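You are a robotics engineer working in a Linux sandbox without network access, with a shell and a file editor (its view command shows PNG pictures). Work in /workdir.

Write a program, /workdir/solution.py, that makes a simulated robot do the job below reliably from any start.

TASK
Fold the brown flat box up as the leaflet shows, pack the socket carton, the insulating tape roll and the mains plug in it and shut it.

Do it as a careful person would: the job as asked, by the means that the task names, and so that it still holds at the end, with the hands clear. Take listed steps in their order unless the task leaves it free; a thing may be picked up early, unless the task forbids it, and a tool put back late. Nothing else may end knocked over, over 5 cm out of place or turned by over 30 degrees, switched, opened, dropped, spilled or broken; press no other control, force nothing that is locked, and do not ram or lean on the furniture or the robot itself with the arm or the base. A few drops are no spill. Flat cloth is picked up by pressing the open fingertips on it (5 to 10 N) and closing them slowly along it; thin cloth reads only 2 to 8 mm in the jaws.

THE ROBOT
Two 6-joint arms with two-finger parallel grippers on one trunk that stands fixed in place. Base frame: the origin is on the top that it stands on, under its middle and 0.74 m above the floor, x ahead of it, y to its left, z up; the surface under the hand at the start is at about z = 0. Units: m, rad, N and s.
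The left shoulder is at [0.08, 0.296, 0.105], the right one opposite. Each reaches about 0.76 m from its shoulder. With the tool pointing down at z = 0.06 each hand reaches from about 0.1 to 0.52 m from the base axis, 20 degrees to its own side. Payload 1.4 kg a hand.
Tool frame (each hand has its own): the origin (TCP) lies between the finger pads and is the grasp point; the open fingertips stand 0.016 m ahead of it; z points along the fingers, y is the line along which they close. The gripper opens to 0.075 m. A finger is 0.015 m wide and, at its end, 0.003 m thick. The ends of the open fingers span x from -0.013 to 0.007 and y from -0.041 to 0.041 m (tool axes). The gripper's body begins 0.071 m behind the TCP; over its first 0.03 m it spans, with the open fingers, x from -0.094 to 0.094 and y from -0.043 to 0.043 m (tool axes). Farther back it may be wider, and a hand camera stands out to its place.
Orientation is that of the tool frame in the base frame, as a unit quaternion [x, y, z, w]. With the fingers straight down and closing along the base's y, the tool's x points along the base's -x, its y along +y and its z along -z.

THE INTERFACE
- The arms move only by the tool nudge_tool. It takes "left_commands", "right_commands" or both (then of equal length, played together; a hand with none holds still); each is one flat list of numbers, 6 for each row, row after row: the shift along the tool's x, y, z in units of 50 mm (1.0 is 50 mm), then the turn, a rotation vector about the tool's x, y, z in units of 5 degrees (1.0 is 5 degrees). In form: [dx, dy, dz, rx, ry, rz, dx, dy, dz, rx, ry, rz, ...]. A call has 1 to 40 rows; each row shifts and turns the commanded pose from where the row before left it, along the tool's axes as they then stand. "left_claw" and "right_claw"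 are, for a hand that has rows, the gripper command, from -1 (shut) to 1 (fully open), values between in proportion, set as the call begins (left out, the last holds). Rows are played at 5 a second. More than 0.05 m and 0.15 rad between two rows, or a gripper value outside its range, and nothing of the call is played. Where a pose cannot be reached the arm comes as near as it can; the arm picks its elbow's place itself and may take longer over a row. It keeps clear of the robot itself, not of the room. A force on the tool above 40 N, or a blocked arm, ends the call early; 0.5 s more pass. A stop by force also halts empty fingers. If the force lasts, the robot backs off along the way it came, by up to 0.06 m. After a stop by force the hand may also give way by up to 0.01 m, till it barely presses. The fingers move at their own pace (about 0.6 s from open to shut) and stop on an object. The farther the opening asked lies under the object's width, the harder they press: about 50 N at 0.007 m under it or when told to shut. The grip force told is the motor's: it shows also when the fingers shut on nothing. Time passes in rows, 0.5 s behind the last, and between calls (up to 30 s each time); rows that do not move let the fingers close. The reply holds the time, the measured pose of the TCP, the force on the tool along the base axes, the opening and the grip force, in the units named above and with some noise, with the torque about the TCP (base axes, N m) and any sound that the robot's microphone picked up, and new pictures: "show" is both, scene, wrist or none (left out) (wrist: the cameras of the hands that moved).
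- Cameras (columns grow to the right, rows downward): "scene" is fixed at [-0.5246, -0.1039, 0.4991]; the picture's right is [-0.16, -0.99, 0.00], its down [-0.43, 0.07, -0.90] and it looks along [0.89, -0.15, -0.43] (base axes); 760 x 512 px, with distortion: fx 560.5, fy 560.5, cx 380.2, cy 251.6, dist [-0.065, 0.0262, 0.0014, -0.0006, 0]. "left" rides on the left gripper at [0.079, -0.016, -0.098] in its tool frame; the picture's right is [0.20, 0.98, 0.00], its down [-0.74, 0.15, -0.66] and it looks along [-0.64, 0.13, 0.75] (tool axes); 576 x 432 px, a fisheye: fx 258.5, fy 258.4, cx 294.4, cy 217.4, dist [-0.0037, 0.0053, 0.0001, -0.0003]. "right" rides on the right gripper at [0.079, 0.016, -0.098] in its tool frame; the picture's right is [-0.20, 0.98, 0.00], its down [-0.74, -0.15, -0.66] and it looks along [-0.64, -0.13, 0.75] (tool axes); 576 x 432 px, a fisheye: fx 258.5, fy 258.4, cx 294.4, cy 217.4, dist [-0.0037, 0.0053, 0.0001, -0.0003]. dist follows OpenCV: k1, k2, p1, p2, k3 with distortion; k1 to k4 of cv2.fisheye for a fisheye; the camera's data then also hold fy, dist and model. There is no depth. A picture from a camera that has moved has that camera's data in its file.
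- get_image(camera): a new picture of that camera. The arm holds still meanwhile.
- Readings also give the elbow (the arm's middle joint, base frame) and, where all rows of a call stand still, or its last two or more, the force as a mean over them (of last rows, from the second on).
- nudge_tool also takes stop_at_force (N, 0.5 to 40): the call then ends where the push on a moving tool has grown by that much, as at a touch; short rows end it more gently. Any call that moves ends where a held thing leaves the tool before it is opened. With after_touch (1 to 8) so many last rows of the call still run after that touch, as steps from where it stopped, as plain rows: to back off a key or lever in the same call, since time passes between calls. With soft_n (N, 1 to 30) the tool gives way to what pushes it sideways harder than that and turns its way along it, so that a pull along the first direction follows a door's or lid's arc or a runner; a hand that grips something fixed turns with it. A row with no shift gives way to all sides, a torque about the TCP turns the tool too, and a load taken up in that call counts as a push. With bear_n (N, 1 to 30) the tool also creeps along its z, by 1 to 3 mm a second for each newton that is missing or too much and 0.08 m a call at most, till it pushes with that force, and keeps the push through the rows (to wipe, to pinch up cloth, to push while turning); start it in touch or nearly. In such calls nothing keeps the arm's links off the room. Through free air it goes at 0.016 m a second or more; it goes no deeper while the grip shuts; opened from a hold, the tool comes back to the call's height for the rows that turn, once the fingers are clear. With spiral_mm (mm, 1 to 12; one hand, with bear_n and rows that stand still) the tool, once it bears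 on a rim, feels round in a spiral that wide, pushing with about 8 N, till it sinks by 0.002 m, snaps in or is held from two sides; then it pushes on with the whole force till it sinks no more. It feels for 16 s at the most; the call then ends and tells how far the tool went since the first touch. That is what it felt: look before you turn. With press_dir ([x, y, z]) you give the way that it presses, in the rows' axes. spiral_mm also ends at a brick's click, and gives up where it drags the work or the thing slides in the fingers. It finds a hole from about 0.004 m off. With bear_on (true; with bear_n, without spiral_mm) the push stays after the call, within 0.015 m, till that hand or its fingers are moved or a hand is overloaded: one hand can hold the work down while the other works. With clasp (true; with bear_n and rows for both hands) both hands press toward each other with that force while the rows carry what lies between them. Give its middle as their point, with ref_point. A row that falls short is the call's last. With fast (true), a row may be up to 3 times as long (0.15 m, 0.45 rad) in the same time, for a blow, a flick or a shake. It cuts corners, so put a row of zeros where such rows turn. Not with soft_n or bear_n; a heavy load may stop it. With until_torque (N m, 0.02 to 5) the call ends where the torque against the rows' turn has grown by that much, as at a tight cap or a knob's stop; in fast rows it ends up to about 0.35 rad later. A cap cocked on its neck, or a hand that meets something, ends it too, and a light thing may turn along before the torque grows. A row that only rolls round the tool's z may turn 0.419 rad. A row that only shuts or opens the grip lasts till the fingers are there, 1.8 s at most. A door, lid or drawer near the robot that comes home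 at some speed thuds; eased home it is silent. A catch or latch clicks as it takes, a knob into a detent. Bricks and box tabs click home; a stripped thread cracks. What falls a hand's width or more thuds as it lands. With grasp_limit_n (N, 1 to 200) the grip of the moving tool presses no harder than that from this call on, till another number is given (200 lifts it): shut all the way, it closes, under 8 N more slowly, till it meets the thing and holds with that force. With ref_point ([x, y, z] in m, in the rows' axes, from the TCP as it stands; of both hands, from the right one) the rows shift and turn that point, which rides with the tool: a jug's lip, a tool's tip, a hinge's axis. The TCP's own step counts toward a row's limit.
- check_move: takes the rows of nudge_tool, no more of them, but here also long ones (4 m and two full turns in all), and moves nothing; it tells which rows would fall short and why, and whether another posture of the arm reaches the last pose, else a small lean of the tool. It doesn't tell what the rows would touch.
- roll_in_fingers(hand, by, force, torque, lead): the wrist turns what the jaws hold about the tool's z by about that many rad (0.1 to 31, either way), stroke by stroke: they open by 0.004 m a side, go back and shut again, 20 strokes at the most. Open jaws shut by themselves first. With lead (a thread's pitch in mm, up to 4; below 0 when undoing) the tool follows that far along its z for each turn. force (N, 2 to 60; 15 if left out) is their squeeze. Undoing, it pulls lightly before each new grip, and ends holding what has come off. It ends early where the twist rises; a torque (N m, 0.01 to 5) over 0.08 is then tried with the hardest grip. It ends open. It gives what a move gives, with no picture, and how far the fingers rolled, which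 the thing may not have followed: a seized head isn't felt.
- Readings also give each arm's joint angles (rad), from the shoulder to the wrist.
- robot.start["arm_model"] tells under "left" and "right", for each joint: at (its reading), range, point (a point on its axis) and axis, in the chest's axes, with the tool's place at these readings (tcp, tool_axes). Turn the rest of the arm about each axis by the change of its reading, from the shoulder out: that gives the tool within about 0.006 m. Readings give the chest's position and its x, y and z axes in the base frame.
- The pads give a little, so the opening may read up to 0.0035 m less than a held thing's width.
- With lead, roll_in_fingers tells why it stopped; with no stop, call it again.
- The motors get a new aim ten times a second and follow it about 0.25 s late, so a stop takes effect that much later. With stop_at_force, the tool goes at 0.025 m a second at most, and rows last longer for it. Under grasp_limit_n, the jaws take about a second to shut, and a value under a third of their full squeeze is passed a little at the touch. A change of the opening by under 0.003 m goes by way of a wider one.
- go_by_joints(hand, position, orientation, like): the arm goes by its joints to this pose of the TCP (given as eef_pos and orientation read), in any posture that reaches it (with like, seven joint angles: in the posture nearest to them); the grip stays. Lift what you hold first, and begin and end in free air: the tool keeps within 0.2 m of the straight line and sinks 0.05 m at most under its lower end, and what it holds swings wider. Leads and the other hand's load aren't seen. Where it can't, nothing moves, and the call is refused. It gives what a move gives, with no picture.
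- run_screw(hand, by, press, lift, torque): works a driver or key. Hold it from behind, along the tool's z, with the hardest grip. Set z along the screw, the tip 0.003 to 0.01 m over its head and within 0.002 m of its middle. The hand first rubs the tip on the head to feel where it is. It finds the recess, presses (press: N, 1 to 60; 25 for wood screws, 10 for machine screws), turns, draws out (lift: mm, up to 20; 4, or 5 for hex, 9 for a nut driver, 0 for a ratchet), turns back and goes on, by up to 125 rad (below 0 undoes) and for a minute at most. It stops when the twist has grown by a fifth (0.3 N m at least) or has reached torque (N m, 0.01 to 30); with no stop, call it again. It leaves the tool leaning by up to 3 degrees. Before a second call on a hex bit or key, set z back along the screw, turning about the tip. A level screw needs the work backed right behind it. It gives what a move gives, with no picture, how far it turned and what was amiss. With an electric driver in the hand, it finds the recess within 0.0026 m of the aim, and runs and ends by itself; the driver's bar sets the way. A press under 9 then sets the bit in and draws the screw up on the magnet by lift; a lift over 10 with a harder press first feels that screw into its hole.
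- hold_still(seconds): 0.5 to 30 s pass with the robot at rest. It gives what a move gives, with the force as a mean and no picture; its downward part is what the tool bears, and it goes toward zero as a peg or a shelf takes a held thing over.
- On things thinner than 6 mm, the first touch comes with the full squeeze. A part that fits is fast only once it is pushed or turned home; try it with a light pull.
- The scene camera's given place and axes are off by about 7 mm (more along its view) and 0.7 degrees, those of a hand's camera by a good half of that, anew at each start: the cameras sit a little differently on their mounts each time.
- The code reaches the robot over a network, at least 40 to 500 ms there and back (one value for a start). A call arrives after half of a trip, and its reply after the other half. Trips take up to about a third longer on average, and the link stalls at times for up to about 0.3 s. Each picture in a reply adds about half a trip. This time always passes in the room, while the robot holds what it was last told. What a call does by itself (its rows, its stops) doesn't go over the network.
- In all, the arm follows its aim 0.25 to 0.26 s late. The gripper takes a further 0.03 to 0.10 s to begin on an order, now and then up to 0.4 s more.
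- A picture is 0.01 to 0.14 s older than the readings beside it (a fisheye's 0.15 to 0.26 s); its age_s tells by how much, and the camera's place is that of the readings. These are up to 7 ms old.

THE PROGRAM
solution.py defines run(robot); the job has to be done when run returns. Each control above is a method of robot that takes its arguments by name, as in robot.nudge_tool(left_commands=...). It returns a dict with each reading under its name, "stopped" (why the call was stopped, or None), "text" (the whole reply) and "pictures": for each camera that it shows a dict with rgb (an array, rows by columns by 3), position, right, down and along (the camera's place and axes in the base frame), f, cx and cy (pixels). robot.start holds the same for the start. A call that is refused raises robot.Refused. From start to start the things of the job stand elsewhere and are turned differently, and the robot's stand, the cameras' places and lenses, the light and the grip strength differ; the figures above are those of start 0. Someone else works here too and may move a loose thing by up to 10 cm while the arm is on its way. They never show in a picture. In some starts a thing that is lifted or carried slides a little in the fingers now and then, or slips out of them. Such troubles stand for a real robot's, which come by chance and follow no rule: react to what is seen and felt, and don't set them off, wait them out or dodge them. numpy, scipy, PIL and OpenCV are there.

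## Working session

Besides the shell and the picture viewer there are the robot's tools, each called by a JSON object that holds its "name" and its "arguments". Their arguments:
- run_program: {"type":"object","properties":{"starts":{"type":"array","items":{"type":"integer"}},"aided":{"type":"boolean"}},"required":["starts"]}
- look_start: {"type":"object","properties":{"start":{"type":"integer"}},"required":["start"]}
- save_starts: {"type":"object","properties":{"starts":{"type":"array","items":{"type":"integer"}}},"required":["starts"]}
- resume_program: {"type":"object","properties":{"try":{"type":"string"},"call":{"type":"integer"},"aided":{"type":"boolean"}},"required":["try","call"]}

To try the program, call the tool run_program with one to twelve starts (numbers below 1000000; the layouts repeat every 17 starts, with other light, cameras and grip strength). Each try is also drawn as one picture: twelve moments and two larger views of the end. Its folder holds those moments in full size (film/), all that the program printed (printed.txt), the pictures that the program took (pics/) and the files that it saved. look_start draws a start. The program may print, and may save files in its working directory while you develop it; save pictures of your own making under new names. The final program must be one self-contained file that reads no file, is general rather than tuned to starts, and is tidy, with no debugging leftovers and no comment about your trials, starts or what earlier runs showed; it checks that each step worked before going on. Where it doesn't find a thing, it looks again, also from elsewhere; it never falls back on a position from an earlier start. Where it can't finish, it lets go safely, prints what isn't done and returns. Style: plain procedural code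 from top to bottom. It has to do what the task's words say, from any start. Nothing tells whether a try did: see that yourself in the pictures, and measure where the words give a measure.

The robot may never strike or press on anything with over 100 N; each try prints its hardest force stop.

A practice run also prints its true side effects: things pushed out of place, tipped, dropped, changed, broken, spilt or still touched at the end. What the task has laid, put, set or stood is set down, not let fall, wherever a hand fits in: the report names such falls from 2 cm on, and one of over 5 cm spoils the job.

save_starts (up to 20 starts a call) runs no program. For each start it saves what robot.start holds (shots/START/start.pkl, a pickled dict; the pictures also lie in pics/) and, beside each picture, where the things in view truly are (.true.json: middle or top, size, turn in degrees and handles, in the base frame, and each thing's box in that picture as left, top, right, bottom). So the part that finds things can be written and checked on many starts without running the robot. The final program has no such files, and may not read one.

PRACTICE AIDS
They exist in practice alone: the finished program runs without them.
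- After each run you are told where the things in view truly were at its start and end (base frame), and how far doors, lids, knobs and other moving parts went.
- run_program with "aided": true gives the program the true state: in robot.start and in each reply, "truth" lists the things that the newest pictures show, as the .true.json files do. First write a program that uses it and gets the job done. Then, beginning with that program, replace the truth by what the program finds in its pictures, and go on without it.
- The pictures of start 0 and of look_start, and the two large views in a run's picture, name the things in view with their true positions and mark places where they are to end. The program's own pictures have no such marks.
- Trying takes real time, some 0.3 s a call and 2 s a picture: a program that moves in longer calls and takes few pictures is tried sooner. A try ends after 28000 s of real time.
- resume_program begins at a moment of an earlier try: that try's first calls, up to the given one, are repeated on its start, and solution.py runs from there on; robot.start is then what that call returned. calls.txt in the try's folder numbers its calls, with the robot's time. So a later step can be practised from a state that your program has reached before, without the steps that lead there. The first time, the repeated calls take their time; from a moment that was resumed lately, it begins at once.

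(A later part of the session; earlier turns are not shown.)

{"name": "run_program", "arguments": {"starts": [136,137,138,139,140,141,142,143,144,145,146,147]}}

```text
start 136: the program ran to its end; ended at 1169 s after 491 calls; force stops 0; side effects: none; picture: runs/112_start136/film.png
truly, at the start (base frame, m): brown flat box middle [0.294, -0.321, 0.002], turned -137.0 degrees; socket carton middle [0.055, -0.102, 0.013], turned 111.0 degrees; brown flat box inside top [0.295, -0.322, 0.003], turned -137.0 degrees; insulating tape roll middle [0.526, -0.588, 0.009], turned 90.0 degrees; mains plug middle [0.586, -0.346, 0.01], turned 153.0 degrees; brown flat box left back ear middle [0.435, -0.304, 0.002], turned to 0.0 degrees (shut 90.0, open 0.0); brown flat box left side middle [0.378, -0.243, 0.002], turned to 0.0 degrees (shut 90.0, open 0.0); brown flat box back wall middle [0.352, -0.382, 0.002], turned to -0.0 degrees (shut 90.0, open 0.0); brown flat box left lid wing middle [0.483, -0.372, 0.002], turned to 0.0 degrees (shut 90.0, open 0.0); brown flat box left front ear middle [0.319, -0.18, 0.002], turned to -0.0 degrees (shut 90.0, open 0.0); brown flat box lid middle [0.405, -0.44, 0.002], turned to -0.0 degrees (shut 90.0, open 0.0); brown flat box front wall middle [0.237, -0.259, 0.002], turned to -0.0 degrees (shut 90.0, open 0.0); brown flat box wall top middle [0.219, -0.24, 0.002], turned to -0.0 degrees (shut 90.0, open 0.0); brown flat box lid flap middle [0.456, -0.495, 0.002], turned to 0.0 degrees (shut 90.0, open 0.0); brown flat box right back ear middle [0.268, -0.46, 0.002], turned to 0.0 degrees (shut 90.0, open 0.0); brown flat box inner wall middle [0.202, -0.221, 0.002], turned to 0.0 degrees (shut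 90.0, open 0.0)
truly, at the end (base frame, m): brown flat box middle [0.31, -0.105, 0.002], turned 22.0 degrees; brown flat box wall top middle [0.332, -0.159, 0.047], turned to 82.7 degrees (shut 90.0, open 0.0); brown flat box front wall middle [0.333, -0.162, 0.024], turned to 89.4 degrees (shut 90.0, open 0.0); brown flat box inner wall middle [0.33, -0.155, 0.025], turned to 96.3 degrees (shut 90.0, open 0.0); brown flat box lid flap middle [0.329, -0.151, 0.028], turned to 86.5 degrees (shut 90.0, open 0.0); brown flat box left lid wing middle [0.227, -0.134, 0.03], turned to 87.7 degrees (shut 90.0, open 0.0); brown flat box left side middle [0.225, -0.139, 0.024], turned to 89.8 degrees (shut 90.0, open 0.0); brown flat box lid middle [0.307, -0.098, 0.046], turned to 93.1 degrees (shut 90.0, open 0.0); brown flat box right side middle [0.394, -0.07, 0.024], turned to 89.8 degrees (shut 90.0, open 0.0); brown flat box back wall middle [0.286, -0.047, 0.024], turned to 87.2 degrees (shut 90.0, open 0.0); leaflet middle [0.632, -0.131, 0.133], turned -55.0 degrees
truly, parts that move: brown flat box left back ear turns from 90 (shut) to 0 (open) degrees: 0 at the start, -10.4 to 154.7 on the way, 89.4 at the end; brown flat box left side turns from 90 (shut) to 0 (open) degrees: 0 at the start, 0 to 139.4 on the way, 89.8 at the end; brown flat box back wall turns from 90 (shut) to 0 (open) degrees: -0 at the start, -8.8 to 90.8 on the way, 87.2 at the end; brown flat box left lid wing turns from 90 (shut) to 0 (open) degrees: 0 at the start, -0.3 to 154.5 on the way, 87.7 at the end; brown flat box left front ear turns from 90 (shut) to 0 (open) degrees: -0 at the start, -10.5 to 141.2 on the way, 89.6 at the end; brown flat box lid turns from 90 (shut) to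 0 (open) degrees: -0 at the start, -3.4 to 93.1 on the way, 93.1 at the end; brown flat box front wall turns from 90 (shut) to 0 (open) degrees: -0 at the start, -0.1 to 91.1 on the way, 89.4 at the end; brown flat box wall top turns from 90 (shut) to 0 (open) degrees: -0 at the start, -0 to 105.4 on the way, 82.7 at the end
The box is folded, packed and shut.

start 137: the program ran to its end; ended at 1168 s after 465 calls; force stops 0; side effects: none; picture: runs/112_start137/film.png
truly, at the start (base frame, m): brown flat box middle [0.314, -0.151, 0.002], turned 103.0 degrees; socket carton middle [0.248, -0.394, 0.013], turned 76.0 degrees; brown flat box inside top [0.313, -0.151, 0.003], turned 103.0 degrees; insulating tape roll middle [0.269, 0.059, 0.009], turned -28.0 degrees; mains plug middle [0.172, 0.09, 0.01], turned -50.0 degrees; brown flat box left front ear middle [0.425, -0.242, 0.002], turned to -0.0 degrees (shut 90.0, open 0.0); brown flat box left side middle [0.341, -0.262, 0.002], turned to 0.0 degrees (shut 90.0, open 0.0); brown flat box left back ear middle [0.259, -0.281, 0.002], turned to 0.0 degrees (shut 90.0, open 0.0); brown flat box front wall middle [0.396, -0.131, 0.002], turned to -0.0 degrees (shut 90.0, open 0.0); brown flat box wall top middle [0.421, -0.125, 0.002], turned to -0.0 degrees (shut 90.0, open 0.0); brown flat box inner wall middle [0.446, -0.12, 0.002], turned to -0.0 degrees (shut 90.0, open 0.0); brown flat box back wall middle [0.232, -0.17, 0.002], turned to -0.0 degrees (shut 90.0, open 0.0); brown flat box left lid wing middle [0.177, -0.29, 0.002], turned to 0.0 degrees (shut 90.0, open 0.0); brown flat box lid middle [0.155, -0.189, 0.002], turned to -0.0 degrees (shut 90.0, open 0.0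); brown flat box right front ear middle [0.372, -0.02, 0.002], turned to -0.0 degrees (shut 90.0, open 0.0); brown flat box right side middle [0.288, -0.04, 0.002], turned to 0.0 degrees (shut 90.0, open 0.0)
truly, at the end (base frame, m): brown flat box middle [0.301, -0.115, 0.002], turned 21.0 degrees; brown flat box inside top [0.3, -0.113, 0.003], turned 21.0 degrees; brown flat box wall top middle [0.322, -0.169, 0.047], turned to 81.3 degrees (shut 90.0, open 0.0); brown flat box front wall middle [0.323, -0.172, 0.024], turned to 89.4 degrees (shut 90.0, open 0.0); brown flat box inner wall middle [0.321, -0.166, 0.025], turned to 97.7 degrees (shut 90.0, open 0.0); brown flat box lid flap middle [0.319, -0.162, 0.029], turned to 86.8 degrees (shut 90.0, open 0.0); brown flat box left lid wing middle [0.218, -0.143, 0.03], turned to 87.7 degrees (shut 90.0, open 0.0); brown flat box left side middle [0.216, -0.148, 0.024], turned to 89.8 degrees (shut 90.0, open 0.0); brown flat box lid middle [0.298, -0.108, 0.047], turned to 92.7 degrees (shut 90.0, open 0.0); brown flat box right lid wing middle [0.381, -0.079, 0.03], turned to 87.7 degrees (shut 90.0, open 0.0); brown flat box right side middle [0.386, -0.081, 0.024], turned to 89.8 degrees (shut 90.0, open 0.0); brown flat box back wall middle [0.278, -0.056, 0.024], turned to 87.2 degrees (shut 90.0, open 0.0); leaflet middle [-0.165, -0.287, 0.133], turned 96.0 degrees
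truly, parts that move: brown flat box left front ear turns from 90 (shut) to 0 (open) degrees: -0 at the start, -9.5 to 145 on the way, 89.6 at the end; brown flat box left side turns from 90 (shut) to 0 (open) degrees: 0 at the start, 0 to 139 on the way, 89.8 at the end; brown flat box left back ear turns from 90 (shut) to 0 (open) degrees: 0 at the start, -9.5 to 157.9 on the way, 89.4 at the end; brown flat box front wall turns from 90 (shut) to 0 (open) degrees: -0 at the start, -0.1 to 91.3 on the way, 89.4 at the end; brown flat box wall top turns from 90 (shut) to 0 (open) degrees: -0 at the start, -0 to 104.8 on the way, 81.3 at the end; brown flat box inner wall turns from 90 (shut) to 0 (open) degrees: -0 at the start, -0.3 to 109.8 on the way, 97.7 at the end; brown flat box back wall turns from 90 (shut) to 0 (open) degrees: -0 at the start, -0.3 to 90.8 on the way, 87.2 at the end; brown flat box left lid wing turns from 90 (shut) to 0 (open) degrees: 0 at the start, -0.1 to 155.1 on the way, 87.7 at the end
The box is folded, packed and shut.

start 138: the program ran to its end; ended at 1169 s after 482 calls; force stops 0; side effects: none; picture: runs/112_start138/film.png
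truly, at the start (base frame, m): brown flat box middle [0.275, -0.038, 0.002], turned 93.0 degrees; socket carton middle [0.197, -0.431, 0.013], turned -90.0 degrees; brown flat box inside top [0.273, -0.038, 0.003], turned 93.0 degrees; insulating tape roll middle [0.09, 0.14, 0.009], turned -172.0 degrees; mains plug middle [0.232, 0.222, 0.01], turned 81.0 degrees; brown flat box left front ear middle [0.367, -0.147, 0.002], turned to -0.0 degrees (shut 90.0, open 0.0); brown flat box left side middle [0.28, -0.152, 0.002], turned to 0.0 degrees (shut 90.0, open 0.0); brown flat box right front ear middle [0.356, 0.081, 0.002], turned to -0.0 degrees (shut 90.0, open 0.0); brown flat box left back ear middle [0.197, -0.155, 0.002], turned to 0.0 degrees (shut 90.0, open 0.0); brown flat box right side middle [0.269, 0.076, 0.002], turned to 0.0 degrees (shut 90.0, open 0.0); brown flat box wall top middle [0.385, -0.032, 0.002], turned to -0.0 degrees (shut 90.0, open 0.0); brown flat box inner wall middle [0.41, -0.031, 0.002], turned to -0.0 degrees (shut 90.0, open 0.0); brown flat box front wall middle [0.359, -0.033, 0.002], turned to -0.0 degrees (shut 90.0, open 0.0); brown flat box right back ear middle [0.186, 0.072, 0.002], turned to 0.0 degrees (shut 90.0, open 0.0); brown flat box left lid wing middle [0.114, -0.149, 0.002], turned to 0.0 degrees (shut 90.0, open 0.0); brown flat box back wall middle [0.191, -0.042, 0.002], turned to -0.0 degrees (shut 90.0, open 0.0)
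truly, at the end (base frame, m): brown flat box middle [0.308, -0.112, 0.002], turned 21.0 degrees; brown flat box inside top [0.307, -0.11, 0.003], turned 21.0 degrees; brown flat box wall top middle [0.329, -0.167, 0.047], turned to 81.0 degrees (shut 90.0, open 0.0); brown flat box front wall middle [0.33, -0.17, 0.024], turned to 89.4 degrees (shut 90.0, open 0.0); brown flat box inner wall middle [0.328, -0.163, 0.025], turned to 98.0 degrees (shut 90.0, open 0.0); brown flat box lid flap middle [0.326, -0.159, 0.028], turned to 86.6 degrees (shut 90.0, open 0.0); brown flat box left lid wing middle [0.225, -0.139, 0.03], turned to 87.7 degrees (shut 90.0, open 0.0); brown flat box lid middle [0.306, -0.105, 0.046], turned to 92.9 degrees (shut 90.0, open 0.0); brown flat box left side middle [0.223, -0.145, 0.024], turned to 89.8 degrees (shut 90.0, open 0.0); brown flat box right lid wing middle [0.388, -0.077, 0.03], turned to 87.7 degrees (shut 90.0, open 0.0); brown flat box right side middle [0.394, -0.079, 0.024], turned to 89.8 degrees (shut 90.0, open 0.0); brown flat box back wall middle [0.286, -0.053, 0.024], turned to 87.2 degrees (shut 90.0, open 0.0)
truly, parts that move: brown flat box left front ear turns from 90 (shut) to 0 (open) degrees: -0 at the start, -8.2 to 149.3 on the way, 89.6 at the end; brown flat box left side turns from 90 (shut) to 0 (open) degrees: 0 at the start, 0 to 138.4 on the way, 89.8 at the end; brown flat box right front ear turns from 90 (shut) to 0 (open) degrees: -0 at the start, -13.6 to 138.8 on the way, 89.7 at the end; brown flat box left back ear turns from 90 (shut) to 0 (open) degrees: 0 at the start, -8.1 to 158.4 on the way, 89.8 at the end; brown flat box right side turns from 90 (shut) to 0 (open) degrees: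 0 at the start, 0 to 140.9 on the way, 89.8 at the end; brown flat box wall top turns from 90 (shut) to 0 (open) degrees: -0 at the start, -0 to 105.3 on the way, 81 at the end; brown flat box inner wall turns from 90 (shut) to 0 (open) degrees: -0 at the start, -0.5 to 110 on the way, 98 at the end; brown flat box front wall turns from 90 (shut) to 0 (open) degrees: -0 at the start, -0.1 to 90.6 on the way, 89.4 at the end
The box is folded, packed and shut.

start 139: the simulator could not run this start; take another

start 140: the simulator could not run this start; take another

start 141: the program ran to its end; ended at 1222 s after 517 calls; force stops 0; side effects: none; picture: runs/112_start141/film.png
truly, at the start (base frame, m): brown flat box middle [0.339, -0.148, 0.002], turned 90.0 degrees; socket carton middle [0.392, -0.334, 0.013], turned -153.0 degrees; brown flat box inside top [0.337, -0.148, 0.003], turned 90.0 degrees; insulating tape roll middle [0.279, 0.065, 0.009], turned 115.0 degrees; mains plug middle [0.196, 0.065, 0.01], turned -56.0 degrees; brown flat box left front ear middle [0.424, -0.263, 0.002], turned to -0.0 degrees (shut 90.0, open 0.0); brown flat box left side middle [0.338, -0.262, 0.002], turned to 0.0 degrees (shut 90.0, open 0.0); brown flat box left back ear middle [0.254, -0.261, 0.002], turned to 0.0 degrees (shut 90.0, open 0.0); brown flat box front wall middle [0.423, -0.149, 0.002], turned to -0.0 degrees (shut 90.0, open 0.0); brown flat box wall top middle [0.449, -0.149, 0.002], turned to -0.0 degrees (shut 90.0, open 0.0); brown flat box inner wall middle [0.474, -0.149, 0.002], turned to -0.0 degrees (shut 90.0, open 0.0); brown flat box back wall middle [0.254, -0.147, 0.002], turned to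 -0.0 degrees (shut 90.0, open 0.0); brown flat box left lid wing middle [0.172, -0.25, 0.002], turned to 0.0 degrees (shut 90.0, open 0.0); brown flat box right front ear middle [0.426, -0.035, 0.002], turned to -0.0 degrees (shut 90.0, open 0.0); brown flat box lid middle [0.175, -0.146, 0.002], turned to -0.0 degrees (shut 90.0, open 0.0); brown flat box right side middle [0.34, -0.034, 0.002], turned to 0.0 degrees (shut 90.0, open 0.0)
truly, at the end (base frame, m): brown flat box middle [0.304, -0.117, 0.002], turned 20.0 degrees; brown flat box inside top [0.304, -0.116, 0.003], turned 20.0 degrees; brown flat box wall top middle [0.324, -0.172, 0.047], turned to 82.4 degrees (shut 90.0, open 0.0); brown flat box front wall middle [0.325, -0.175, 0.024], turned to 89.4 degrees (shut 90.0, open 0.0); brown flat box inner wall middle [0.323, -0.169, 0.025], turned to 96.6 degrees (shut 90.0, open 0.0); brown flat box lid flap middle [0.321, -0.165, 0.027], turned to 86.3 degrees (shut 90.0, open 0.0); brown flat box left lid wing middle [0.22, -0.142, 0.029], turned to 87.7 degrees (shut 90.0, open 0.0); brown flat box left side middle [0.218, -0.148, 0.024], turned to 89.9 degrees (shut 90.0, open 0.0); brown flat box lid middle [0.302, -0.111, 0.046], turned to 93.3 degrees (shut 90.0, open 0.0); brown flat box right lid wing middle [0.385, -0.083, 0.029], turned to 87.7 degrees (shut 90.0, open 0.0); brown flat box right side middle [0.39, -0.086, 0.024], turned to 89.9 degrees (shut 90.0, open 0.0); brown flat box back wall middle [0.283, -0.058, 0.024], turned to 87.2 degrees (shut 90.0, open 0.0); leaflet middle [-0.152, -0.279, 0.133], turned 90.0 degrees
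truly, parts that move: brown flat box left front ear turns from 90 (shut) to 0 (open) degrees: -0 at the start, -11 to 106.5 on the way, 89.6 at the end; brown flat box left side turns from 90 (shut) to 0 (open) degrees: 0 at the start, 0 to 139.7 on the way, 89.9 at the end; brown flat box left back ear turns from 90 (shut) to 0 (open) degrees: 0 at the start, -11 to 155.7 on the way, 89.6 at the end; brown flat box front wall turns from 90 (shut) to 0 (open) degrees: -0 at the start, -0.1 to 90.9 on the way, 89.4 at the end; brown flat box wall top turns from 90 (shut) to 0 (open) degrees: -0 at the start, -0 to 105 on the way, 82.4 at the end; brown flat box inner wall turns from 90 (shut) to 0 (open) degrees: -0 at the start, -0.4 to 108.3 on the way, 96.6 at the end; brown flat box back wall turns from 90 (shut) to 0 (open) degrees: -0 at the start, -0.4 to 90.8 on the way, 87.2 at the end; brown flat box left lid wing turns from 90 (shut) to 0 (open) degrees: 0 at the start, -0.2 to 154.8 on the way, 87.7 at the end
The box is folded, packed and shut.

start 142: the program ran to its end; ended at 1172 s after 488 calls; force stops 0; side effects: none; picture: runs/112_start142/film.png
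truly, at the start (base frame, m): brown flat box middle [0.25, -0.032, 0.002], turned 114.0 degrees; socket carton middle [0.262, -0.412, 0.013], turned -134.0 degrees; brown flat box inside top [0.248, -0.033, 0.003], turned 114.0 degrees; insulating tape roll middle [0.304, 0.182, 0.009], turned -113.0 degrees; mains plug middle [0.171, 0.202, 0.01], turned 178.0 degrees; brown flat box left side middle [0.295, -0.137, 0.002], turned to 0.0 degrees (shut 90.0, open 0.0); brown flat box left front ear middle [0.375, -0.102, 0.002], turned to -0.0 degrees (shut 90.0, open 0.0); brown flat box right front ear middle [0.283, 0.107, 0.002], turned to -0.0 degrees (shut 90.0, open 0.0); brown flat box left back ear middle [0.219, -0.17, 0.002], turned to 0.0 degrees (shut 90.0, open 0.0); brown flat box inner wall middle [0.374, 0.022, 0.002], turned to 0.0 degrees (shut 90.0, open 0.0); brown flat box left lid wing middle [0.139, -0.194, 0.002], turned to 0.0 degrees (shut 90.0, open 0.0); brown flat box wall top middle [0.351, 0.012, 0.002], turned to -0.0 degrees (shut 90.0, open 0.0); brown flat box right side middle [0.204, 0.072, 0.002], turned to 0.0 degrees (shut 90.0, open 0.0); brown flat box front wall middle [0.327, 0.001, 0.002], turned to -0.0 degrees (shut 90.0, open 0.0); brown flat box back wall middle [0.172, -0.066, 0.002], turned to -0.0 degrees (shut 90.0, open 0.0); brown flat box lid middle [0.1, -0.098, 0.002], turned to -0.0 degrees (shut 90.0, open 0.0)
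truly, at the end (base frame, m): brown flat box middle [0.31, -0.118, 0.002], turned 20.0 degrees; brown flat box inside top [0.31, -0.117, 0.003], turned 20.0 degrees; brown flat box wall top middle [0.33, -0.173, 0.047], turned to 83.7 degrees (shut 90.0, open 0.0); brown flat box front wall middle [0.331, -0.176, 0.024], turned to 89.4 degrees (shut 90.0, open 0.0); brown flat box inner wall middle [0.329, -0.17, 0.025], turned to 95.3 degrees (shut 90.0, open 0.0); brown flat box lid flap middle [0.327, -0.165, 0.028], turned to 86.3 degrees (shut 90.0, open 0.0); brown flat box left lid wing middle [0.226, -0.144, 0.03], turned to 87.7 degrees (shut 90.0, open 0.0); brown flat box left side middle [0.224, -0.149, 0.024], turned to 89.9 degrees (shut 90.0, open 0.0); brown flat box lid middle [0.308, -0.111, 0.046], turned to 93.2 degrees (shut 90.0, open 0.0); brown flat box right lid wing middle [0.391, -0.084, 0.03], turned to 87.7 degrees (shut 90.0, open 0.0); brown flat box right side middle [0.396, -0.087, 0.024], turned to 89.8 degrees (shut 90.0, open 0.0); brown flat box back wall middle [0.289, -0.059, 0.024], turned to 87.2 degrees (shut 90.0, open 0.0)
truly, parts that move: brown flat box left side turns from 90 (shut) to 0 (open) degrees: 0 at the start, 0 to 138.8 on the way, 89.9 at the end; brown flat box left front ear turns from 90 (shut) to 0 (open) degrees: -0 at the start, -9.1 to 144.5 on the way, 89.6 at the end; brown flat box right front ear turns from 90 (shut) to 0 (open) degrees: -0 at the start, -11.9 to 141.1 on the way, 89.6 at the end; brown flat box left back ear turns from 90 (shut) to 0 (open) degrees: 0 at the start, -9.1 to 156.5 on the way, 89.4 at the end; brown flat box inner wall turns from 90 (shut) to 0 (open) degrees: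 0 at the start, -0.4 to 109 on the way, 95.3 at the end; brown flat box left lid wing turns from 90 (shut) to 0 (open) degrees: 0 at the start, 0 to 155 on the way, 87.7 at the end; brown flat box wall top turns from 90 (shut) to 0 (open) degrees: -0 at the start, -0 to 107.9 on the way, 83.7 at the end; brown flat box right side turns from 90 (shut) to 0 (open) degrees: 0 at the start, 0 to 140.1 on the way, 89.8 at the end
The box is folded, packed and shut.

start 143: the program ran to its end; ended at 1119 s after 500 calls; force stops 0; side effects: none; picture: runs/112_start143/film.png
truly, at the start (base frame, m): brown flat box middle [0.168, -0.098, 0.002], turned 78.0 degrees; socket carton middle [0.299, -0.312, 0.013], turned 133.0 degrees; brown flat box inside top [0.166, -0.097, 0.003], turned 78.0 degrees; insulating tape roll middle [0.193, 0.096, 0.009], turned -62.0 degrees; mains plug middle [0.187, 0.22, 0.01], turned 124.0 degrees; brown flat box left front ear middle [0.23, -0.227, 0.002], turned to -0.0 degrees (shut 90.0, open 0.0); brown flat box inner wall middle [0.301, -0.125, 0.002], turned to 0.0 degrees (shut 90.0, open 0.0); brown flat box wall top middle [0.276, -0.12, 0.002], turned to 0.0 degrees (shut 90.0, open 0.0); brown flat box front wall middle [0.251, -0.115, 0.002], turned to 0.0 degrees (shut 90.0, open 0.0); brown flat box left side middle [0.145, -0.21, 0.002], turned to -0.0 degrees (shut 90.0, open 0.0); brown flat box right front ear middle [0.276, -0.003, 0.002], turned to 0.0 degrees (shut 90.0, open 0.0); brown flat box right side middle [0.191, 0.014, 0.002], turned to -0.0 degrees (shut 90.0, open 0.0); brown flat box left back ear middle [0.063, -0.193, 0.002], turned to 0.0 degrees (shut 90.0, open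 0.0); brown flat box back wall middle [0.085, -0.081, 0.002], turned to -0.0 degrees (shut 90.0, open 0.0); brown flat box right back ear middle [0.109, 0.031, 0.002], turned to 0.0 degrees (shut 90.0, open 0.0); brown flat box left lid wing middle [-0.015, -0.166, 0.002], turned to 0.0 degrees (shut 90.0, open 0.0)
truly, at the end (base frame, m): brown flat box middle [0.296, -0.11, 0.002], turned 22.0 degrees; brown flat box inside top [0.295, -0.109, 0.003], turned 22.0 degrees; brown flat box wall top middle [0.318, -0.165, 0.047], turned to 84.8 degrees (shut 90.0, open 0.0); brown flat box front wall middle [0.319, -0.168, 0.024], turned to 89.4 degrees (shut 90.0, open 0.0); brown flat box inner wall middle [0.316, -0.161, 0.025], turned to 94.3 degrees (shut 90.0, open 0.0); brown flat box lid flap middle [0.315, -0.157, 0.028], turned to 86.4 degrees (shut 90.0, open 0.0); brown flat box left lid wing middle [0.213, -0.139, 0.03], turned to 87.7 degrees (shut 90.0, open 0.0); brown flat box lid middle [0.293, -0.104, 0.046], turned to 93.2 degrees (shut 90.0, open 0.0); brown flat box left side middle [0.211, -0.144, 0.024], turned to 89.8 degrees (shut 90.0, open 0.0); brown flat box right lid wing middle [0.376, -0.074, 0.03], turned to 87.7 degrees (shut 90.0, open 0.0); brown flat box right side middle [0.381, -0.076, 0.024], turned to 89.8 degrees (shut 90.0, open 0.0); brown flat box back wall middle [0.273, -0.052, 0.024], turned to 87.2 degrees (shut 90.0, open 0.0)
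truly, parts that move: brown flat box left front ear turns from 90 (shut) to 0 (open) degrees: -0 at the start, -12.3 to 141 on the way, 89.6 at the end; brown flat box inner wall turns from 90 (shut) to 0 (open) degrees: 0 at the start, -0.3 to 110 on the way, 94.3 at the end; brown flat box wall top turns from 90 (shut) to 0 (open) degrees: 0 at the start, 0 to 107.7 on the way, 84.8 at the end; brown flat box front wall turns from 90 (shut) to 0 (open) degrees: 0 at the start, -0.1 to 91.4 on the way, 89.4 at the end; brown flat box left side turns from 90 (shut) to 0 (open) degrees: -0 at the start, -0 to 140.3 on the way, 89.8 at the end; brown flat box right front ear turns from 90 (shut) to 0 (open) degrees: 0 at the start, -13.4 to 145.9 on the way, 89.6 at the end; brown flat box right side turns from 90 (shut) to 0 (open) degrees: -0 at the start, -0 to 140.9 on the way, 89.8 at the end; brown flat box left back ear turns from 90 (shut) to 0 (open) degrees: 0 at the start, -12.3 to 153.7 on the way, 89.4 at the end
The box is folded, packed and shut.

start 144: the program ran to its end; ended at 1147 s after 472 calls; force stops 0; side effects: none; picture: runs/112_start144/film.png
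truly, at the start (base frame, m): brown flat box middle [0.198, -0.221, 0.002], turned 85.0 degrees; brown flat box inside top [0.196, -0.221, 0.003], turned 85.0 degrees; insulating tape roll middle [0.13, 0.139, 0.009], turned 46.0 degrees; mains plug middle [0.203, -0.016, 0.01], turned -123.0 degrees; brown flat box inner wall middle [0.333, -0.233, 0.002], turned to 0.0 degrees (shut 90.0, open 0.0); brown flat box wall top middle [0.308, -0.231, 0.002], turned to -0.0 degrees (shut 90.0, open 0.0); brown flat box left front ear middle [0.274, -0.342, 0.002], turned to -0.0 degrees (shut 90.0, open 0.0); brown flat box front wall middle [0.282, -0.229, 0.002], turned to -0.0 degrees (shut 90.0, open 0.0); brown flat box right front ear middle [0.294, -0.115, 0.002], turned to -0.0 degrees (shut 90.0, open 0.0); brown flat box left side middle [0.188, -0.335, 0.002], turned to 0.0 degrees (shut 90.0, open 0.0); brown flat box right side middle [0.208, -0.108, 0.002], turned to 0.0 degrees (shut 90.0, open 0.0); brown flat box left back ear middle [0.105, -0.327, 0.002], turned to 0.0 degrees (shut 90.0, open 0.0); brown flat box back wall middle [0.114, -0.214, 0.002], turned to -0.0 degrees (shut 90.0, open 0.0); brown flat box right back ear middle [0.125, -0.1, 0.002], turned to 0.0 degrees (shut 90.0, open 0.0); brown flat box lid middle [0.035, -0.207, 0.002], turned to -0.0 degrees (shut 90.0, open 0.0); brown flat box left lid wing middle [0.023, -0.31, 0.002], turned to 0.0 degrees (shut 90.0, open 0.0)
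truly, at the end (base frame, m): brown flat box middle [0.305, -0.11, 0.002], turned 21.0 degrees; brown flat box inside top [0.304, -0.108, 0.003], turned 21.0 degrees; brown flat box wall top middle [0.326, -0.164, 0.047], turned to 82.8 degrees (shut 90.0, open 0.0); brown flat box front wall middle [0.327, -0.168, 0.024], turned to 89.4 degrees (shut 90.0, open 0.0); brown flat box inner wall middle [0.324, -0.161, 0.025], turned to 96.2 degrees (shut 90.0, open 0.0); brown flat box lid flap middle [0.323, -0.157, 0.028], turned to 86.7 degrees (shut 90.0, open 0.0); brown flat box left lid wing middle [0.221, -0.138, 0.03], turned to 87.7 degrees (shut 90.0, open 0.0); brown flat box lid middle [0.302, -0.103, 0.046], turned to 92.9 degrees (shut 90.0, open 0.0); brown flat box left side middle [0.219, -0.143, 0.024], turned to 89.8 degrees (shut 90.0, open 0.0); brown flat box right lid wing middle [0.385, -0.074, 0.03], turned to 87.7 degrees (shut 90.0, open 0.0); brown flat box right side middle [0.39, -0.077, 0.024], turned to 89.8 degrees (shut 90.0, open 0.0); brown flat box back wall middle [0.282, -0.052, 0.024], turned to 87.2 degrees (shut 90.0, open 0.0)
truly, parts that move: brown flat box inner wall turns from 90 (shut) to 0 (open) degrees: 0 at the start, 0 to 110.4 on the way, 96.2 at the end; brown flat box wall top turns from 90 (shut) to 0 (open) degrees: -0 at the start, -0 to 108.9 on the way, 82.8 at the end; brown flat box left front ear turns from 90 (shut) to 0 (open) degrees: -0 at the start, -6.5 to 143.3 on the way, 89.6 at the end; brown flat box front wall turns from 90 (shut) to 0 (open) degrees: -0 at the start, -0.1 to 91.1 on the way, 89.4 at the end; brown flat box right front ear turns from 90 (shut) to 0 (open) degrees: -0 at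 the start, -11.6 to 143.8 on the way, 89.6 at the end; brown flat box left side turns from 90 (shut) to 0 (open) degrees: 0 at the start, 0 to 137.6 on the way, 89.8 at the end; brown flat box right side turns from 90 (shut) to 0 (open) degrees: 0 at the start, 0 to 140 on the way, 89.8 at the end; brown flat box left back ear turns from 90 (shut) to 0 (open) degrees: 0 at the start, -6.5 to 155.5 on the way, 89.5 at the end
The box is folded, packed and shut.

start 145: the simulator could not run this start; take another

start 146: the program ran to its end; ended at 1332 s after 496 calls; force stops 0; side effects: none; picture: runs/112_start146/film.png
truly, at the start (base frame, m): brown flat box middle [0.28, -0.146, 0.002], turned 73.0 degrees; socket carton middle [0.315, -0.39, 0.013], turned 136.0 degrees; brown flat box inside top [0.279, -0.145, 0.003], turned 73.0 degrees; insulating tape roll middle [0.329, 0.203, 0.009], turned -172.0 degrees; mains plug middle [0.335, 0.109, 0.01], turned 15.0 degrees; brown flat box left front ear middle [0.329, -0.281, 0.002], turned to -0.0 degrees (shut 90.0, open 0.0); brown flat box inner wall middle [0.41, -0.186, 0.002], turned to -0.0 degrees (shut 90.0, open 0.0); brown flat box wall top middle [0.385, -0.179, 0.002], turned to -0.0 degrees (shut 90.0, open 0.0); brown flat box front wall middle [0.361, -0.171, 0.002], turned to -0.0 degrees (shut 90.0, open 0.0); brown flat box left side middle [0.246, -0.255, 0.002], turned to 0.0 degrees (shut 90.0, open 0.0); brown flat box right front ear middle [0.397, -0.063, 0.002], turned to -0.0 degrees (shut 90.0, open 0.0); brown flat box left back ear middle [0.166, -0.23, 0.002], turned to 0.0 degrees (shut 90.0, open 0.0); brown flat box back wall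 middle [0.2, -0.121, 0.002], turned to -0.0 degrees (shut 90.0, open 0.0); brown flat box right side middle [0.314, -0.037, 0.002], turned to 0.0 degrees (shut 90.0, open 0.0); brown flat box left lid wing middle [0.091, -0.195, 0.002], turned to 0.0 degrees (shut 90.0, open 0.0); brown flat box right back ear middle [0.235, -0.012, 0.002], turned to 0.0 degrees (shut 90.0, open 0.0)
truly, at the end (base frame, m): brown flat box middle [0.293, -0.112, 0.002], turned 22.0 degrees; brown flat box inside top [0.292, -0.11, 0.003], turned 22.0 degrees; brown flat box wall top middle [0.315, -0.166, 0.047], turned to 83.7 degrees (shut 90.0, open 0.0); brown flat box front wall middle [0.316, -0.169, 0.024], turned to 89.4 degrees (shut 90.0, open 0.0); brown flat box inner wall middle [0.314, -0.163, 0.025], turned to 95.3 degrees (shut 90.0, open 0.0); brown flat box lid flap middle [0.312, -0.159, 0.028], turned to 86.5 degrees (shut 90.0, open 0.0); brown flat box lid middle [0.29, -0.105, 0.046], turned to 93.1 degrees (shut 90.0, open 0.0); brown flat box left lid wing middle [0.21, -0.141, 0.03], turned to 87.7 degrees (shut 90.0, open 0.0); brown flat box left side middle [0.208, -0.146, 0.024], turned to 90.0 degrees (shut 90.0, open 0.0); brown flat box right lid wing middle [0.373, -0.075, 0.03], turned to 87.7 degrees (shut 90.0, open 0.0); brown flat box right side middle [0.378, -0.078, 0.024], turned to 90.0 degrees (shut 90.0, open 0.0); brown flat box back wall middle [0.27, -0.054, 0.024], turned to 87.3 degrees (shut 90.0, open 0.0); leaflet middle [-0.163, -0.246, 0.133], turned 86.0 degrees
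truly, parts that move: brown flat box left front ear turns from 90 (shut) to 0 (open) degrees: -0 at the start, -13.2 to 142.6 on the way, 89.6 at the end; brown flat box inner wall turns from 90 (shut) to 0 (open) degrees: -0 at the start, -0.1 to 98.6 on the way, 95.3 at the end; brown flat box wall top turns from 90 (shut) to 0 (open) degrees: -0 at the start, -0 to 108.4 on the way, 83.7 at the end; brown flat box front wall turns from 90 (shut) to 0 (open) degrees: -0 at the start, -0.1 to 91.3 on the way, 89.4 at the end; brown flat box left side turns from 90 (shut) to 0 (open) degrees: 0 at the start, 0 to 140.7 on the way, 90 at the end; brown flat box right front ear turns from 90 (shut) to 0 (open) degrees: -0 at the start, -12.4 to 144.9 on the way, 89.6 at the end; brown flat box left back ear turns from 90 (shut) to 0 (open) degrees: 0 at the start, -13.2 to 157 on the way, 90.1 at the end; brown flat box back wall turns from 90 (shut) to 0 (open) degrees: -0 at the start, -0.3 to 90.9 on the way, 87.3 at the end
The box is folded, packed and shut.

start 147: the program ran to its end; ended at 1086 s after 457 calls; force stops 0; side effects: none; picture: runs/112_start147/film.png
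truly, at the start (base frame, m): brown flat box middle [0.273, 0.204, 0.002], turned 95.0 degrees; socket carton middle [0.267, -0.154, 0.013], turned -86.0 degrees; brown flat box inside top [0.271, 0.204, 0.003], turned 95.0 degrees; insulating tape roll middle [0.148, 0.473, 0.009], turned -174.0 degrees; mains plug middle [0.256, 0.397, 0.01], turned -21.0 degrees; brown flat box right front ear middle [0.35, 0.325, 0.002], turned to -0.0 degrees (shut 90.0, open 0.0); brown flat box inner wall middle [0.408, 0.215, 0.002], turned to -0.0 degrees (shut 90.0, open 0.0); brown flat box wall top middle [0.383, 0.213, 0.002], turned to -0.0 degrees (shut 90.0, open 0.0); brown flat box front wall middle [0.357, 0.211, 0.002], turned to -0.0 degrees (shut 90.0, open 0.0); brown flat box right side middle [0.263, 0.318, 0.002], turned to 0.0 degrees (shut 90.0, open 0.0); brown flat box left front ear middle [0.369, 0.097, 0.002], turned to -0.0 degrees (shut 90.0, open 0.0); brown flat box right back ear middle [0.18, 0.31, 0.002], turned to 0.0 degrees (shut 90.0, open 0.0); brown flat box back wall middle [0.189, 0.197, 0.002], turned to -0.0 degrees (shut 90.0, open 0.0); brown flat box left side middle [0.282, 0.09, 0.002], turned to 0.0 degrees (shut 90.0, open 0.0); brown flat box left back ear middle [0.199, 0.083, 0.002], turned to 0.0 degrees (shut 90.0, open 0.0); brown flat box right lid wing middle [0.099, 0.293, 0.002], turned to 0.0 degrees (shut 90.0, open 0.0)
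truly, at the end (base frame, m): brown flat box middle [0.302, -0.112, 0.002], turned 21.0 degrees; brown flat box inside top [0.301, -0.11, 0.003], turned 21.0 degrees; brown flat box wall top middle [0.323, -0.167, 0.047], turned to 84.1 degrees (shut 90.0, open 0.0); brown flat box front wall middle [0.324, -0.17, 0.024], turned to 89.4 degrees (shut 90.0, open 0.0); brown flat box inner wall middle [0.321, -0.163, 0.025], turned to 95.0 degrees (shut 90.0, open 0.0); brown flat box lid flap middle [0.32, -0.159, 0.028], turned to 86.6 degrees (shut 90.0, open 0.0); brown flat box lid middle [0.299, -0.105, 0.046], turned to 92.9 degrees (shut 90.0, open 0.0); brown flat box left lid wing middle [0.218, -0.14, 0.03], turned to 87.7 degrees (shut 90.0, open 0.0); brown flat box left side middle [0.216, -0.145, 0.024], turned to 89.9 degrees (shut 90.0, open 0.0); brown flat box right lid wing middle [0.382, -0.076, 0.03], turned to 87.7 degrees (shut 90.0, open 0.0); brown flat box right side middle [0.387, -0.079, 0.024], turned to 89.9 degrees (shut 90.0, open 0.0); brown flat box back wall middle [0.279, -0.054, 0.024], turned to 87.2 degrees (shut 90.0, open 0.0)
truly, parts that move: brown flat box right front ear turns from 90 (shut) to 0 (open) degrees: -0 at the start, -9.1 to 141.9 on the way, 89.6 at the end; brown flat box inner wall turns from 90 (shut) to 0 (open) degrees: -0 at the start, -0.3 to 108 on the way, 95 at the end; brown flat box wall top turns from 90 (shut) to 0 (open) degrees: -0 at the start, -0 to 108.4 on the way, 84.1 at the end; brown flat box front wall turns from 90 (shut) to 0 (open) degrees: -0 at the start, -0.1 to 91.3 on the way, 89.4 at the end; brown flat box right side turns from 90 (shut) to 0 (open) degrees: 0 at the start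, 0 to 138.8 on the way, 89.9 at the end; brown flat box left front ear turns from 90 (shut) to 0 (open) degrees: -0 at the start, -9 to 146 on the way, 89.6 at the end; brown flat box right back ear turns from 90 (shut) to 0 (open) degrees: 0 at the start, -9.1 to 154.9 on the way, 92 at the end; brown flat box back wall turns from 90 (shut) to 0 (open) degrees: -0 at the start, -1 to 90.8 on the way, 87.2 at the end
The box is folded, packed and shut.
```

```bash
cd /workdir; ls -d runs/112*; for s in 139 140 145; do ls runs/112_start$s 2>&1 | head; tail -3 runs/112_start$s/calls.txt 2>/dev/null | cut -c1-200; done; ls runs/112_start136/pics | tail -24; tail -5 runs/112_start136/calls.txt | cut -c1-200; free -m; df -h /workdir | tail -1
```

```text
runs/112_start136
runs/112_start137
runs/112_start138
runs/112_start139
runs/112_start140
runs/112_start141
runs/112_start142
runs/112_start143
runs/112_start144
runs/112_start145
runs/112_start146
runs/112_start147
pics
printed.txt
solution.py
pics
printed.txt
solution.py
pics
printed.txt
solution.py
485_right.json
485_right.png
486_left.json
486_left.png
487_right.json
487_right.png
510_scene.json
510_scene.png
511_left.json
511_left.png
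512_right.json
512_right.png
519_scene.json
519_scene.png
520_left.json
520_left.png
521_right.json
521_right.png
532_scene.json
532_scene.png
533_left.json
533_left.png
534_right.json
534_right.png
487 1160.5 s nudge_tool
488 1161.5 s get_image
489 1162.2 s get_image
490 1162.8 s get_image
491 1169.1 s nudge_tool
               total        used        free      shared  buff/cache   available
Mem:            3984         391        3490          13         346        3592
Swap:              0           0           0
/dev/vda        252G  7.8G   74G  10% /
```

```bash
cd /workdir && for s in 139 140 145; do echo $s; cat runs/112_start$s/printed.txt; ls -l --time-style=full-iso runs/112_start$s/pics | tail -2; ls runs/112_start$s/pics | wc -l; done; for s in 136 137 138 141 142 143 144 146 147; do ls -l --time-style=full-iso runs/112_start$s/pics | sed -n '2p;$p' | awk '{print $7,$9}' | tr '\n' ' '; echo; done
cat > dev/inside.py <<'E'
import sys,glob,cv2,numpy as np
ims=[]
for d in sorted(glob.glob('/workdir/runs/%s_*'%sys.argv[1])):
    fs=sorted(glob.glob(d+'/pics/*.png'),key=lambda f:int(f.split('/')[-1].split('_')[0]))
    k=[f.split('_')[-1][0] for f in fs]
    s=''.join(k); i=s.rfind('slrlr')
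    if 'shut.' not in open(d+'/printed.txt').read(): continue
    row=[]
    for f in (fs[i+3],fs[i+4],fs[-1]):
        im=cv2.imread(f)[40:300,150:440]; row.append(cv2.resize(im,None,fx=.75,fy=.75,interpolation=cv2.INTER_AREA))
    row=np.hstack(row); cv2.putText(row,d.split('start')[1],(4,18),0,.6,(255,255,255),2); ims.append(row)
while len(ims)%2: ims.append(0*ims[0])
cv2.imwrite('/workdir/v/a.png',np.vstack([np.hstack(ims[i:i+2]) for i in range(0,len(ims),2)]))
E
python3 dev/inside.py 112
```

```text
139
-rw-r--r-- 1 agent agent    275 1970-01-01 00:00:00.000000000 +0000 147_right.json
-rw-r--r-- 1 agent agent 394004 1970-01-01 00:00:00.000000000 +0000 147_right.png
104
140
-rw-r--r-- 1 agent agent    275 1970-01-01 00:00:00.000000000 +0000 170_right.json
-rw-r--r-- 1 agent agent 314914 1970-01-01 00:00:00.000000000 +0000 170_right.png
104
145
-rw-r--r-- 1 agent agent    274 1970-01-01 00:00:00.000000000 +0000 153_right.json
-rw-r--r-- 1 agent agent 298371 1970-01-01 00:00:00.000000000 +0000 153_right.png
108
00:00:00.000000000 000_left.json 00:00:00.000000000 534_right.png 
00:00:00.000000000 000_left.json 00:00:00.000000000 510_right.png 
00:00:00.000000000 000_left.json 00:00:00.000000000 527_right.png 
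00:00:00.000000000 000_left.json 00:00:00.000000000 563_right.png 
00:00:00.000000000 000_left.json 00:00:00.000000000 532_right.png 
00:00:00.000000000 000_left.json 00:00:00.000000000 544_right.png 
00:00:00.000000000 000_left.json 00:00:00.000000000 516_right.png 
00:00:00.000000000 000_left.json 00:00:00.000000000 542_right.png 
00:00:00.000000000 000_left.json 00:00:00.000000000 502_right.png 
```

View /workdir/v/a.png

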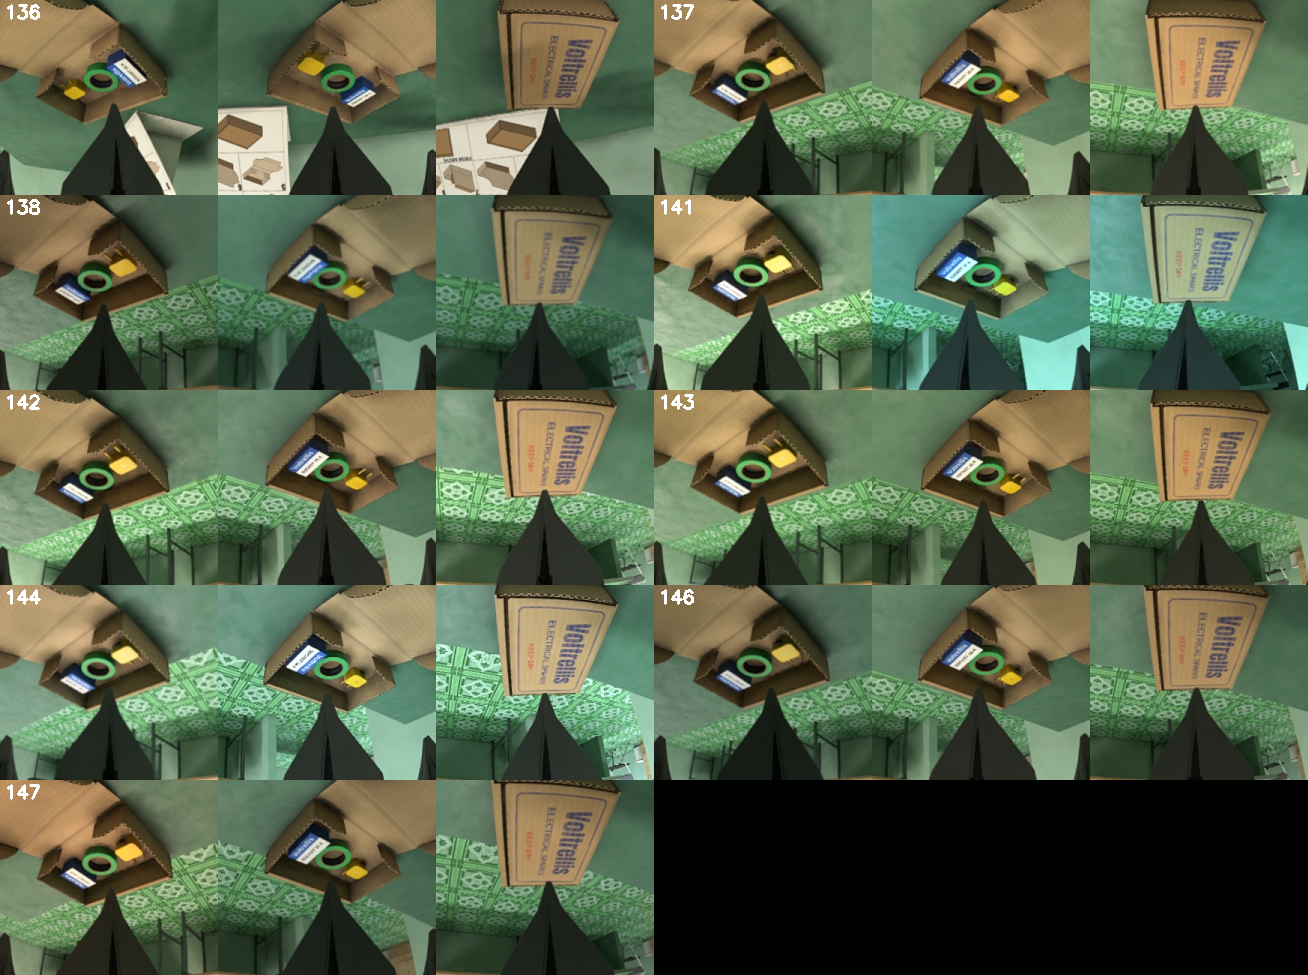

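```bash
cd /workdir && cp solution.py dev/solution_112.py && cat runs/112_start137/pics/003_scene.json runs/112_start137/pics/*_left.json 2>/dev/null | head -c 900; echo; cat dev/dry.py | head -50; grep -n '"slope"\|"card"\|card_maps' src/*.py
```

```text
{"position": [0.3209, 0.2808, 0.2138], "right": [-0.2027, 0.9793, -0.0013], "down": [0.7511, 0.1564, 0.6415], "along": [0.6284, 0.129, -0.7672], "f": 258.5, "cx": 294.4, "cy": 217.4, "fy": 258.4, "dist": [-0.0037, 0.0053, 0.0001, -0.0003], "model": "fisheye", "age_s": 0.227}{"position": [0.2087, 0.295, 0.2233], "right": [0.3158, 0.9482, -0.0336], "down": [0.6077, -0.1749, 0.7747], "along": [0.7287, -0.265, -0.6315], "f": 258.5, "cx": 294.4, "cy": 217.4, "fy": 258.4, "dist": [-0.0037, 0.0053, 0.0001, -0.0003], "model": "fisheye", "age_s": 0.214}{"position": [0.2424, 0.0994, 0.1485], "right": [0.4701, -0.55, 0.6904], "down": [-0.8178, 0.0228, 0.575], "along": [-0.3319, -0.8348, -0.4391], "f": 258.5, "cx": 294.4, "cy": 217.4, "fy": 258.4, "dist": [-0.0037, 0.0053, 0.0001, -0.0003], "model": "fisheye", "age_s": 0.215}{"position": [0.3702, 0.0841, 0.095], "right": [0.9616, -0.2716, 0.0387], "
exec(open('/workdir/dev/clear.py').read())
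import inspect
np.set_printoptions(precision=0)
def CHECK(*a): pass
ANG=MARK=FIT=ITEM=DEBUG=CHECK
T7=np.linspace(0,1,7)[:,None]
def balls(hand,P):
    _,J,A=forward(hand,inverse(hand,P)[0]);f=lambda p:apply(P,p);s=SIGN[hand]
    segs=[(J[3],J[4]+76*s*A[4]+14*unit(J[4]-J[3]),28),(J[4],f([-44,0,-125]),32),(f([-30,0,-72]),f([0,0,-5]),8),(f([87,-s*29,-125]),f([0,0,-110]),6),(f([-95,46,-99]),f([-95,-46,-99]),5),(J[2],J[3],30)]
    return np.concatenate([a+(b-a)*T7 for a,b,r in segs]),np.repeat([r for a,b,r in segs],7)
def gap2(L,R):
    (a,ra),(b,rb)=balls('left',L),balls('right',R)
    return (norm(a[:,None]-b[None],axis=2)-ra[:,None]-rb[None]).min()
LOG=[];OPENING={h:0 for h in HANDS};HELD={h:0 for h in HANDS}
def read_pose(h): return state['command'][h]
def read_opening(h): return max(OPENING[h],HELD[h])
def wait(s): pass
def see_box(*a,**k): pass
def command_for(h,p): return p
def true_pose(h): return state['command'][h]
goal_pose=true_pose
def play(paths,jaws=None,**o):
    OPENING.update(jaws or {})
    who='/'.join('%s:%d'%(f.function,f.lineno) for f in inspect.stack()[1:6] if f.function not in('move','travel','<module>','dry','<lambda>'))
    worst={}
    for i in range(max(map(len,paths.values()))):
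        for h,p in paths.items():
            state['command'][h]=p[i];q=inverse(h,p[i])[0];m,c=margin(h,p[i])
            j=np.minimum(q-JOINT_LOW,JOINT_HIGH-q)
            b,r=balls(h,p[i]);low=(b[:,2]-r)[np.r_[0:14,21:42]].min()
            for k,v,lim,note in((h[0]+'J',100*m,12,'j%d'%(j.argmin()+1) if j.min()<=m else 'far'),(h[0]+'base',c,100,''),(h[0]+'low',low,-30,'')):
                if v<min(lim,worst.get(k,(1e9,))[0]): worst[k]=(v,note,i)
        g=gap2(*[state['command'][h] for h in HANDS])
        if g<min(30,worst.get('gap',(1e9,))[0]): worst['gap']=(g,'',i)
    LOG.append(i+3.5)
    if worst: print('  ',who,' '.join('%s=%.0f%s@%d'%(k,*v) for k,v in worst.items()),'of',i+1)
    return True
def dry(place,f,*a,**angles):
    state['box'].update(zip(PLACE,place));state['box'].update({k:angles[v] for k,v in AB.items() if v in angles})
    LOG.clear();print(f.__name__,a,place);f(*a);print('   t %.0f'%(sum(LOG)/5))
state.update(reply={'right_grasp_force':0},adrift=set(),clicks=0,items={},box=dict.fromkeys(PANELS,0.0),command={h:rest_pose(h) for h in HANDS})
src/30_cameras.py:33:    return {**view, **card_maps(rgb)}
src/30_cameras.py:36:def card_maps(rgb):
src/30_cameras.py:41:    return {"card": card - is_green(rgb), "slope": slope}
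src/40_blank.py:23:    plans = [sample(view["card"], plan_pixels(view, 3)) * np.maximum(steepness(view) - 0.35, 0)**2 for view in views]
src/55_fit.py:23:    mask = np.zeros(view["card"].shape, np.uint8)
src/55_fit.py:26:    return cv2.mean(view["card"], mask)[0] * cv2.countNonZero(mask)
src/55_fit.py:43:    slope = sample(view["slope"], pixels)
src/60_items.py:39:    ground = sample(is_plain_green(view["rgb"]) | (view["card"] > 0), pixels)
src/60_items.py:54:    evidence = np.where(own, 1, -np.abs(view["card"]) / 2).astype(np.float32)
```

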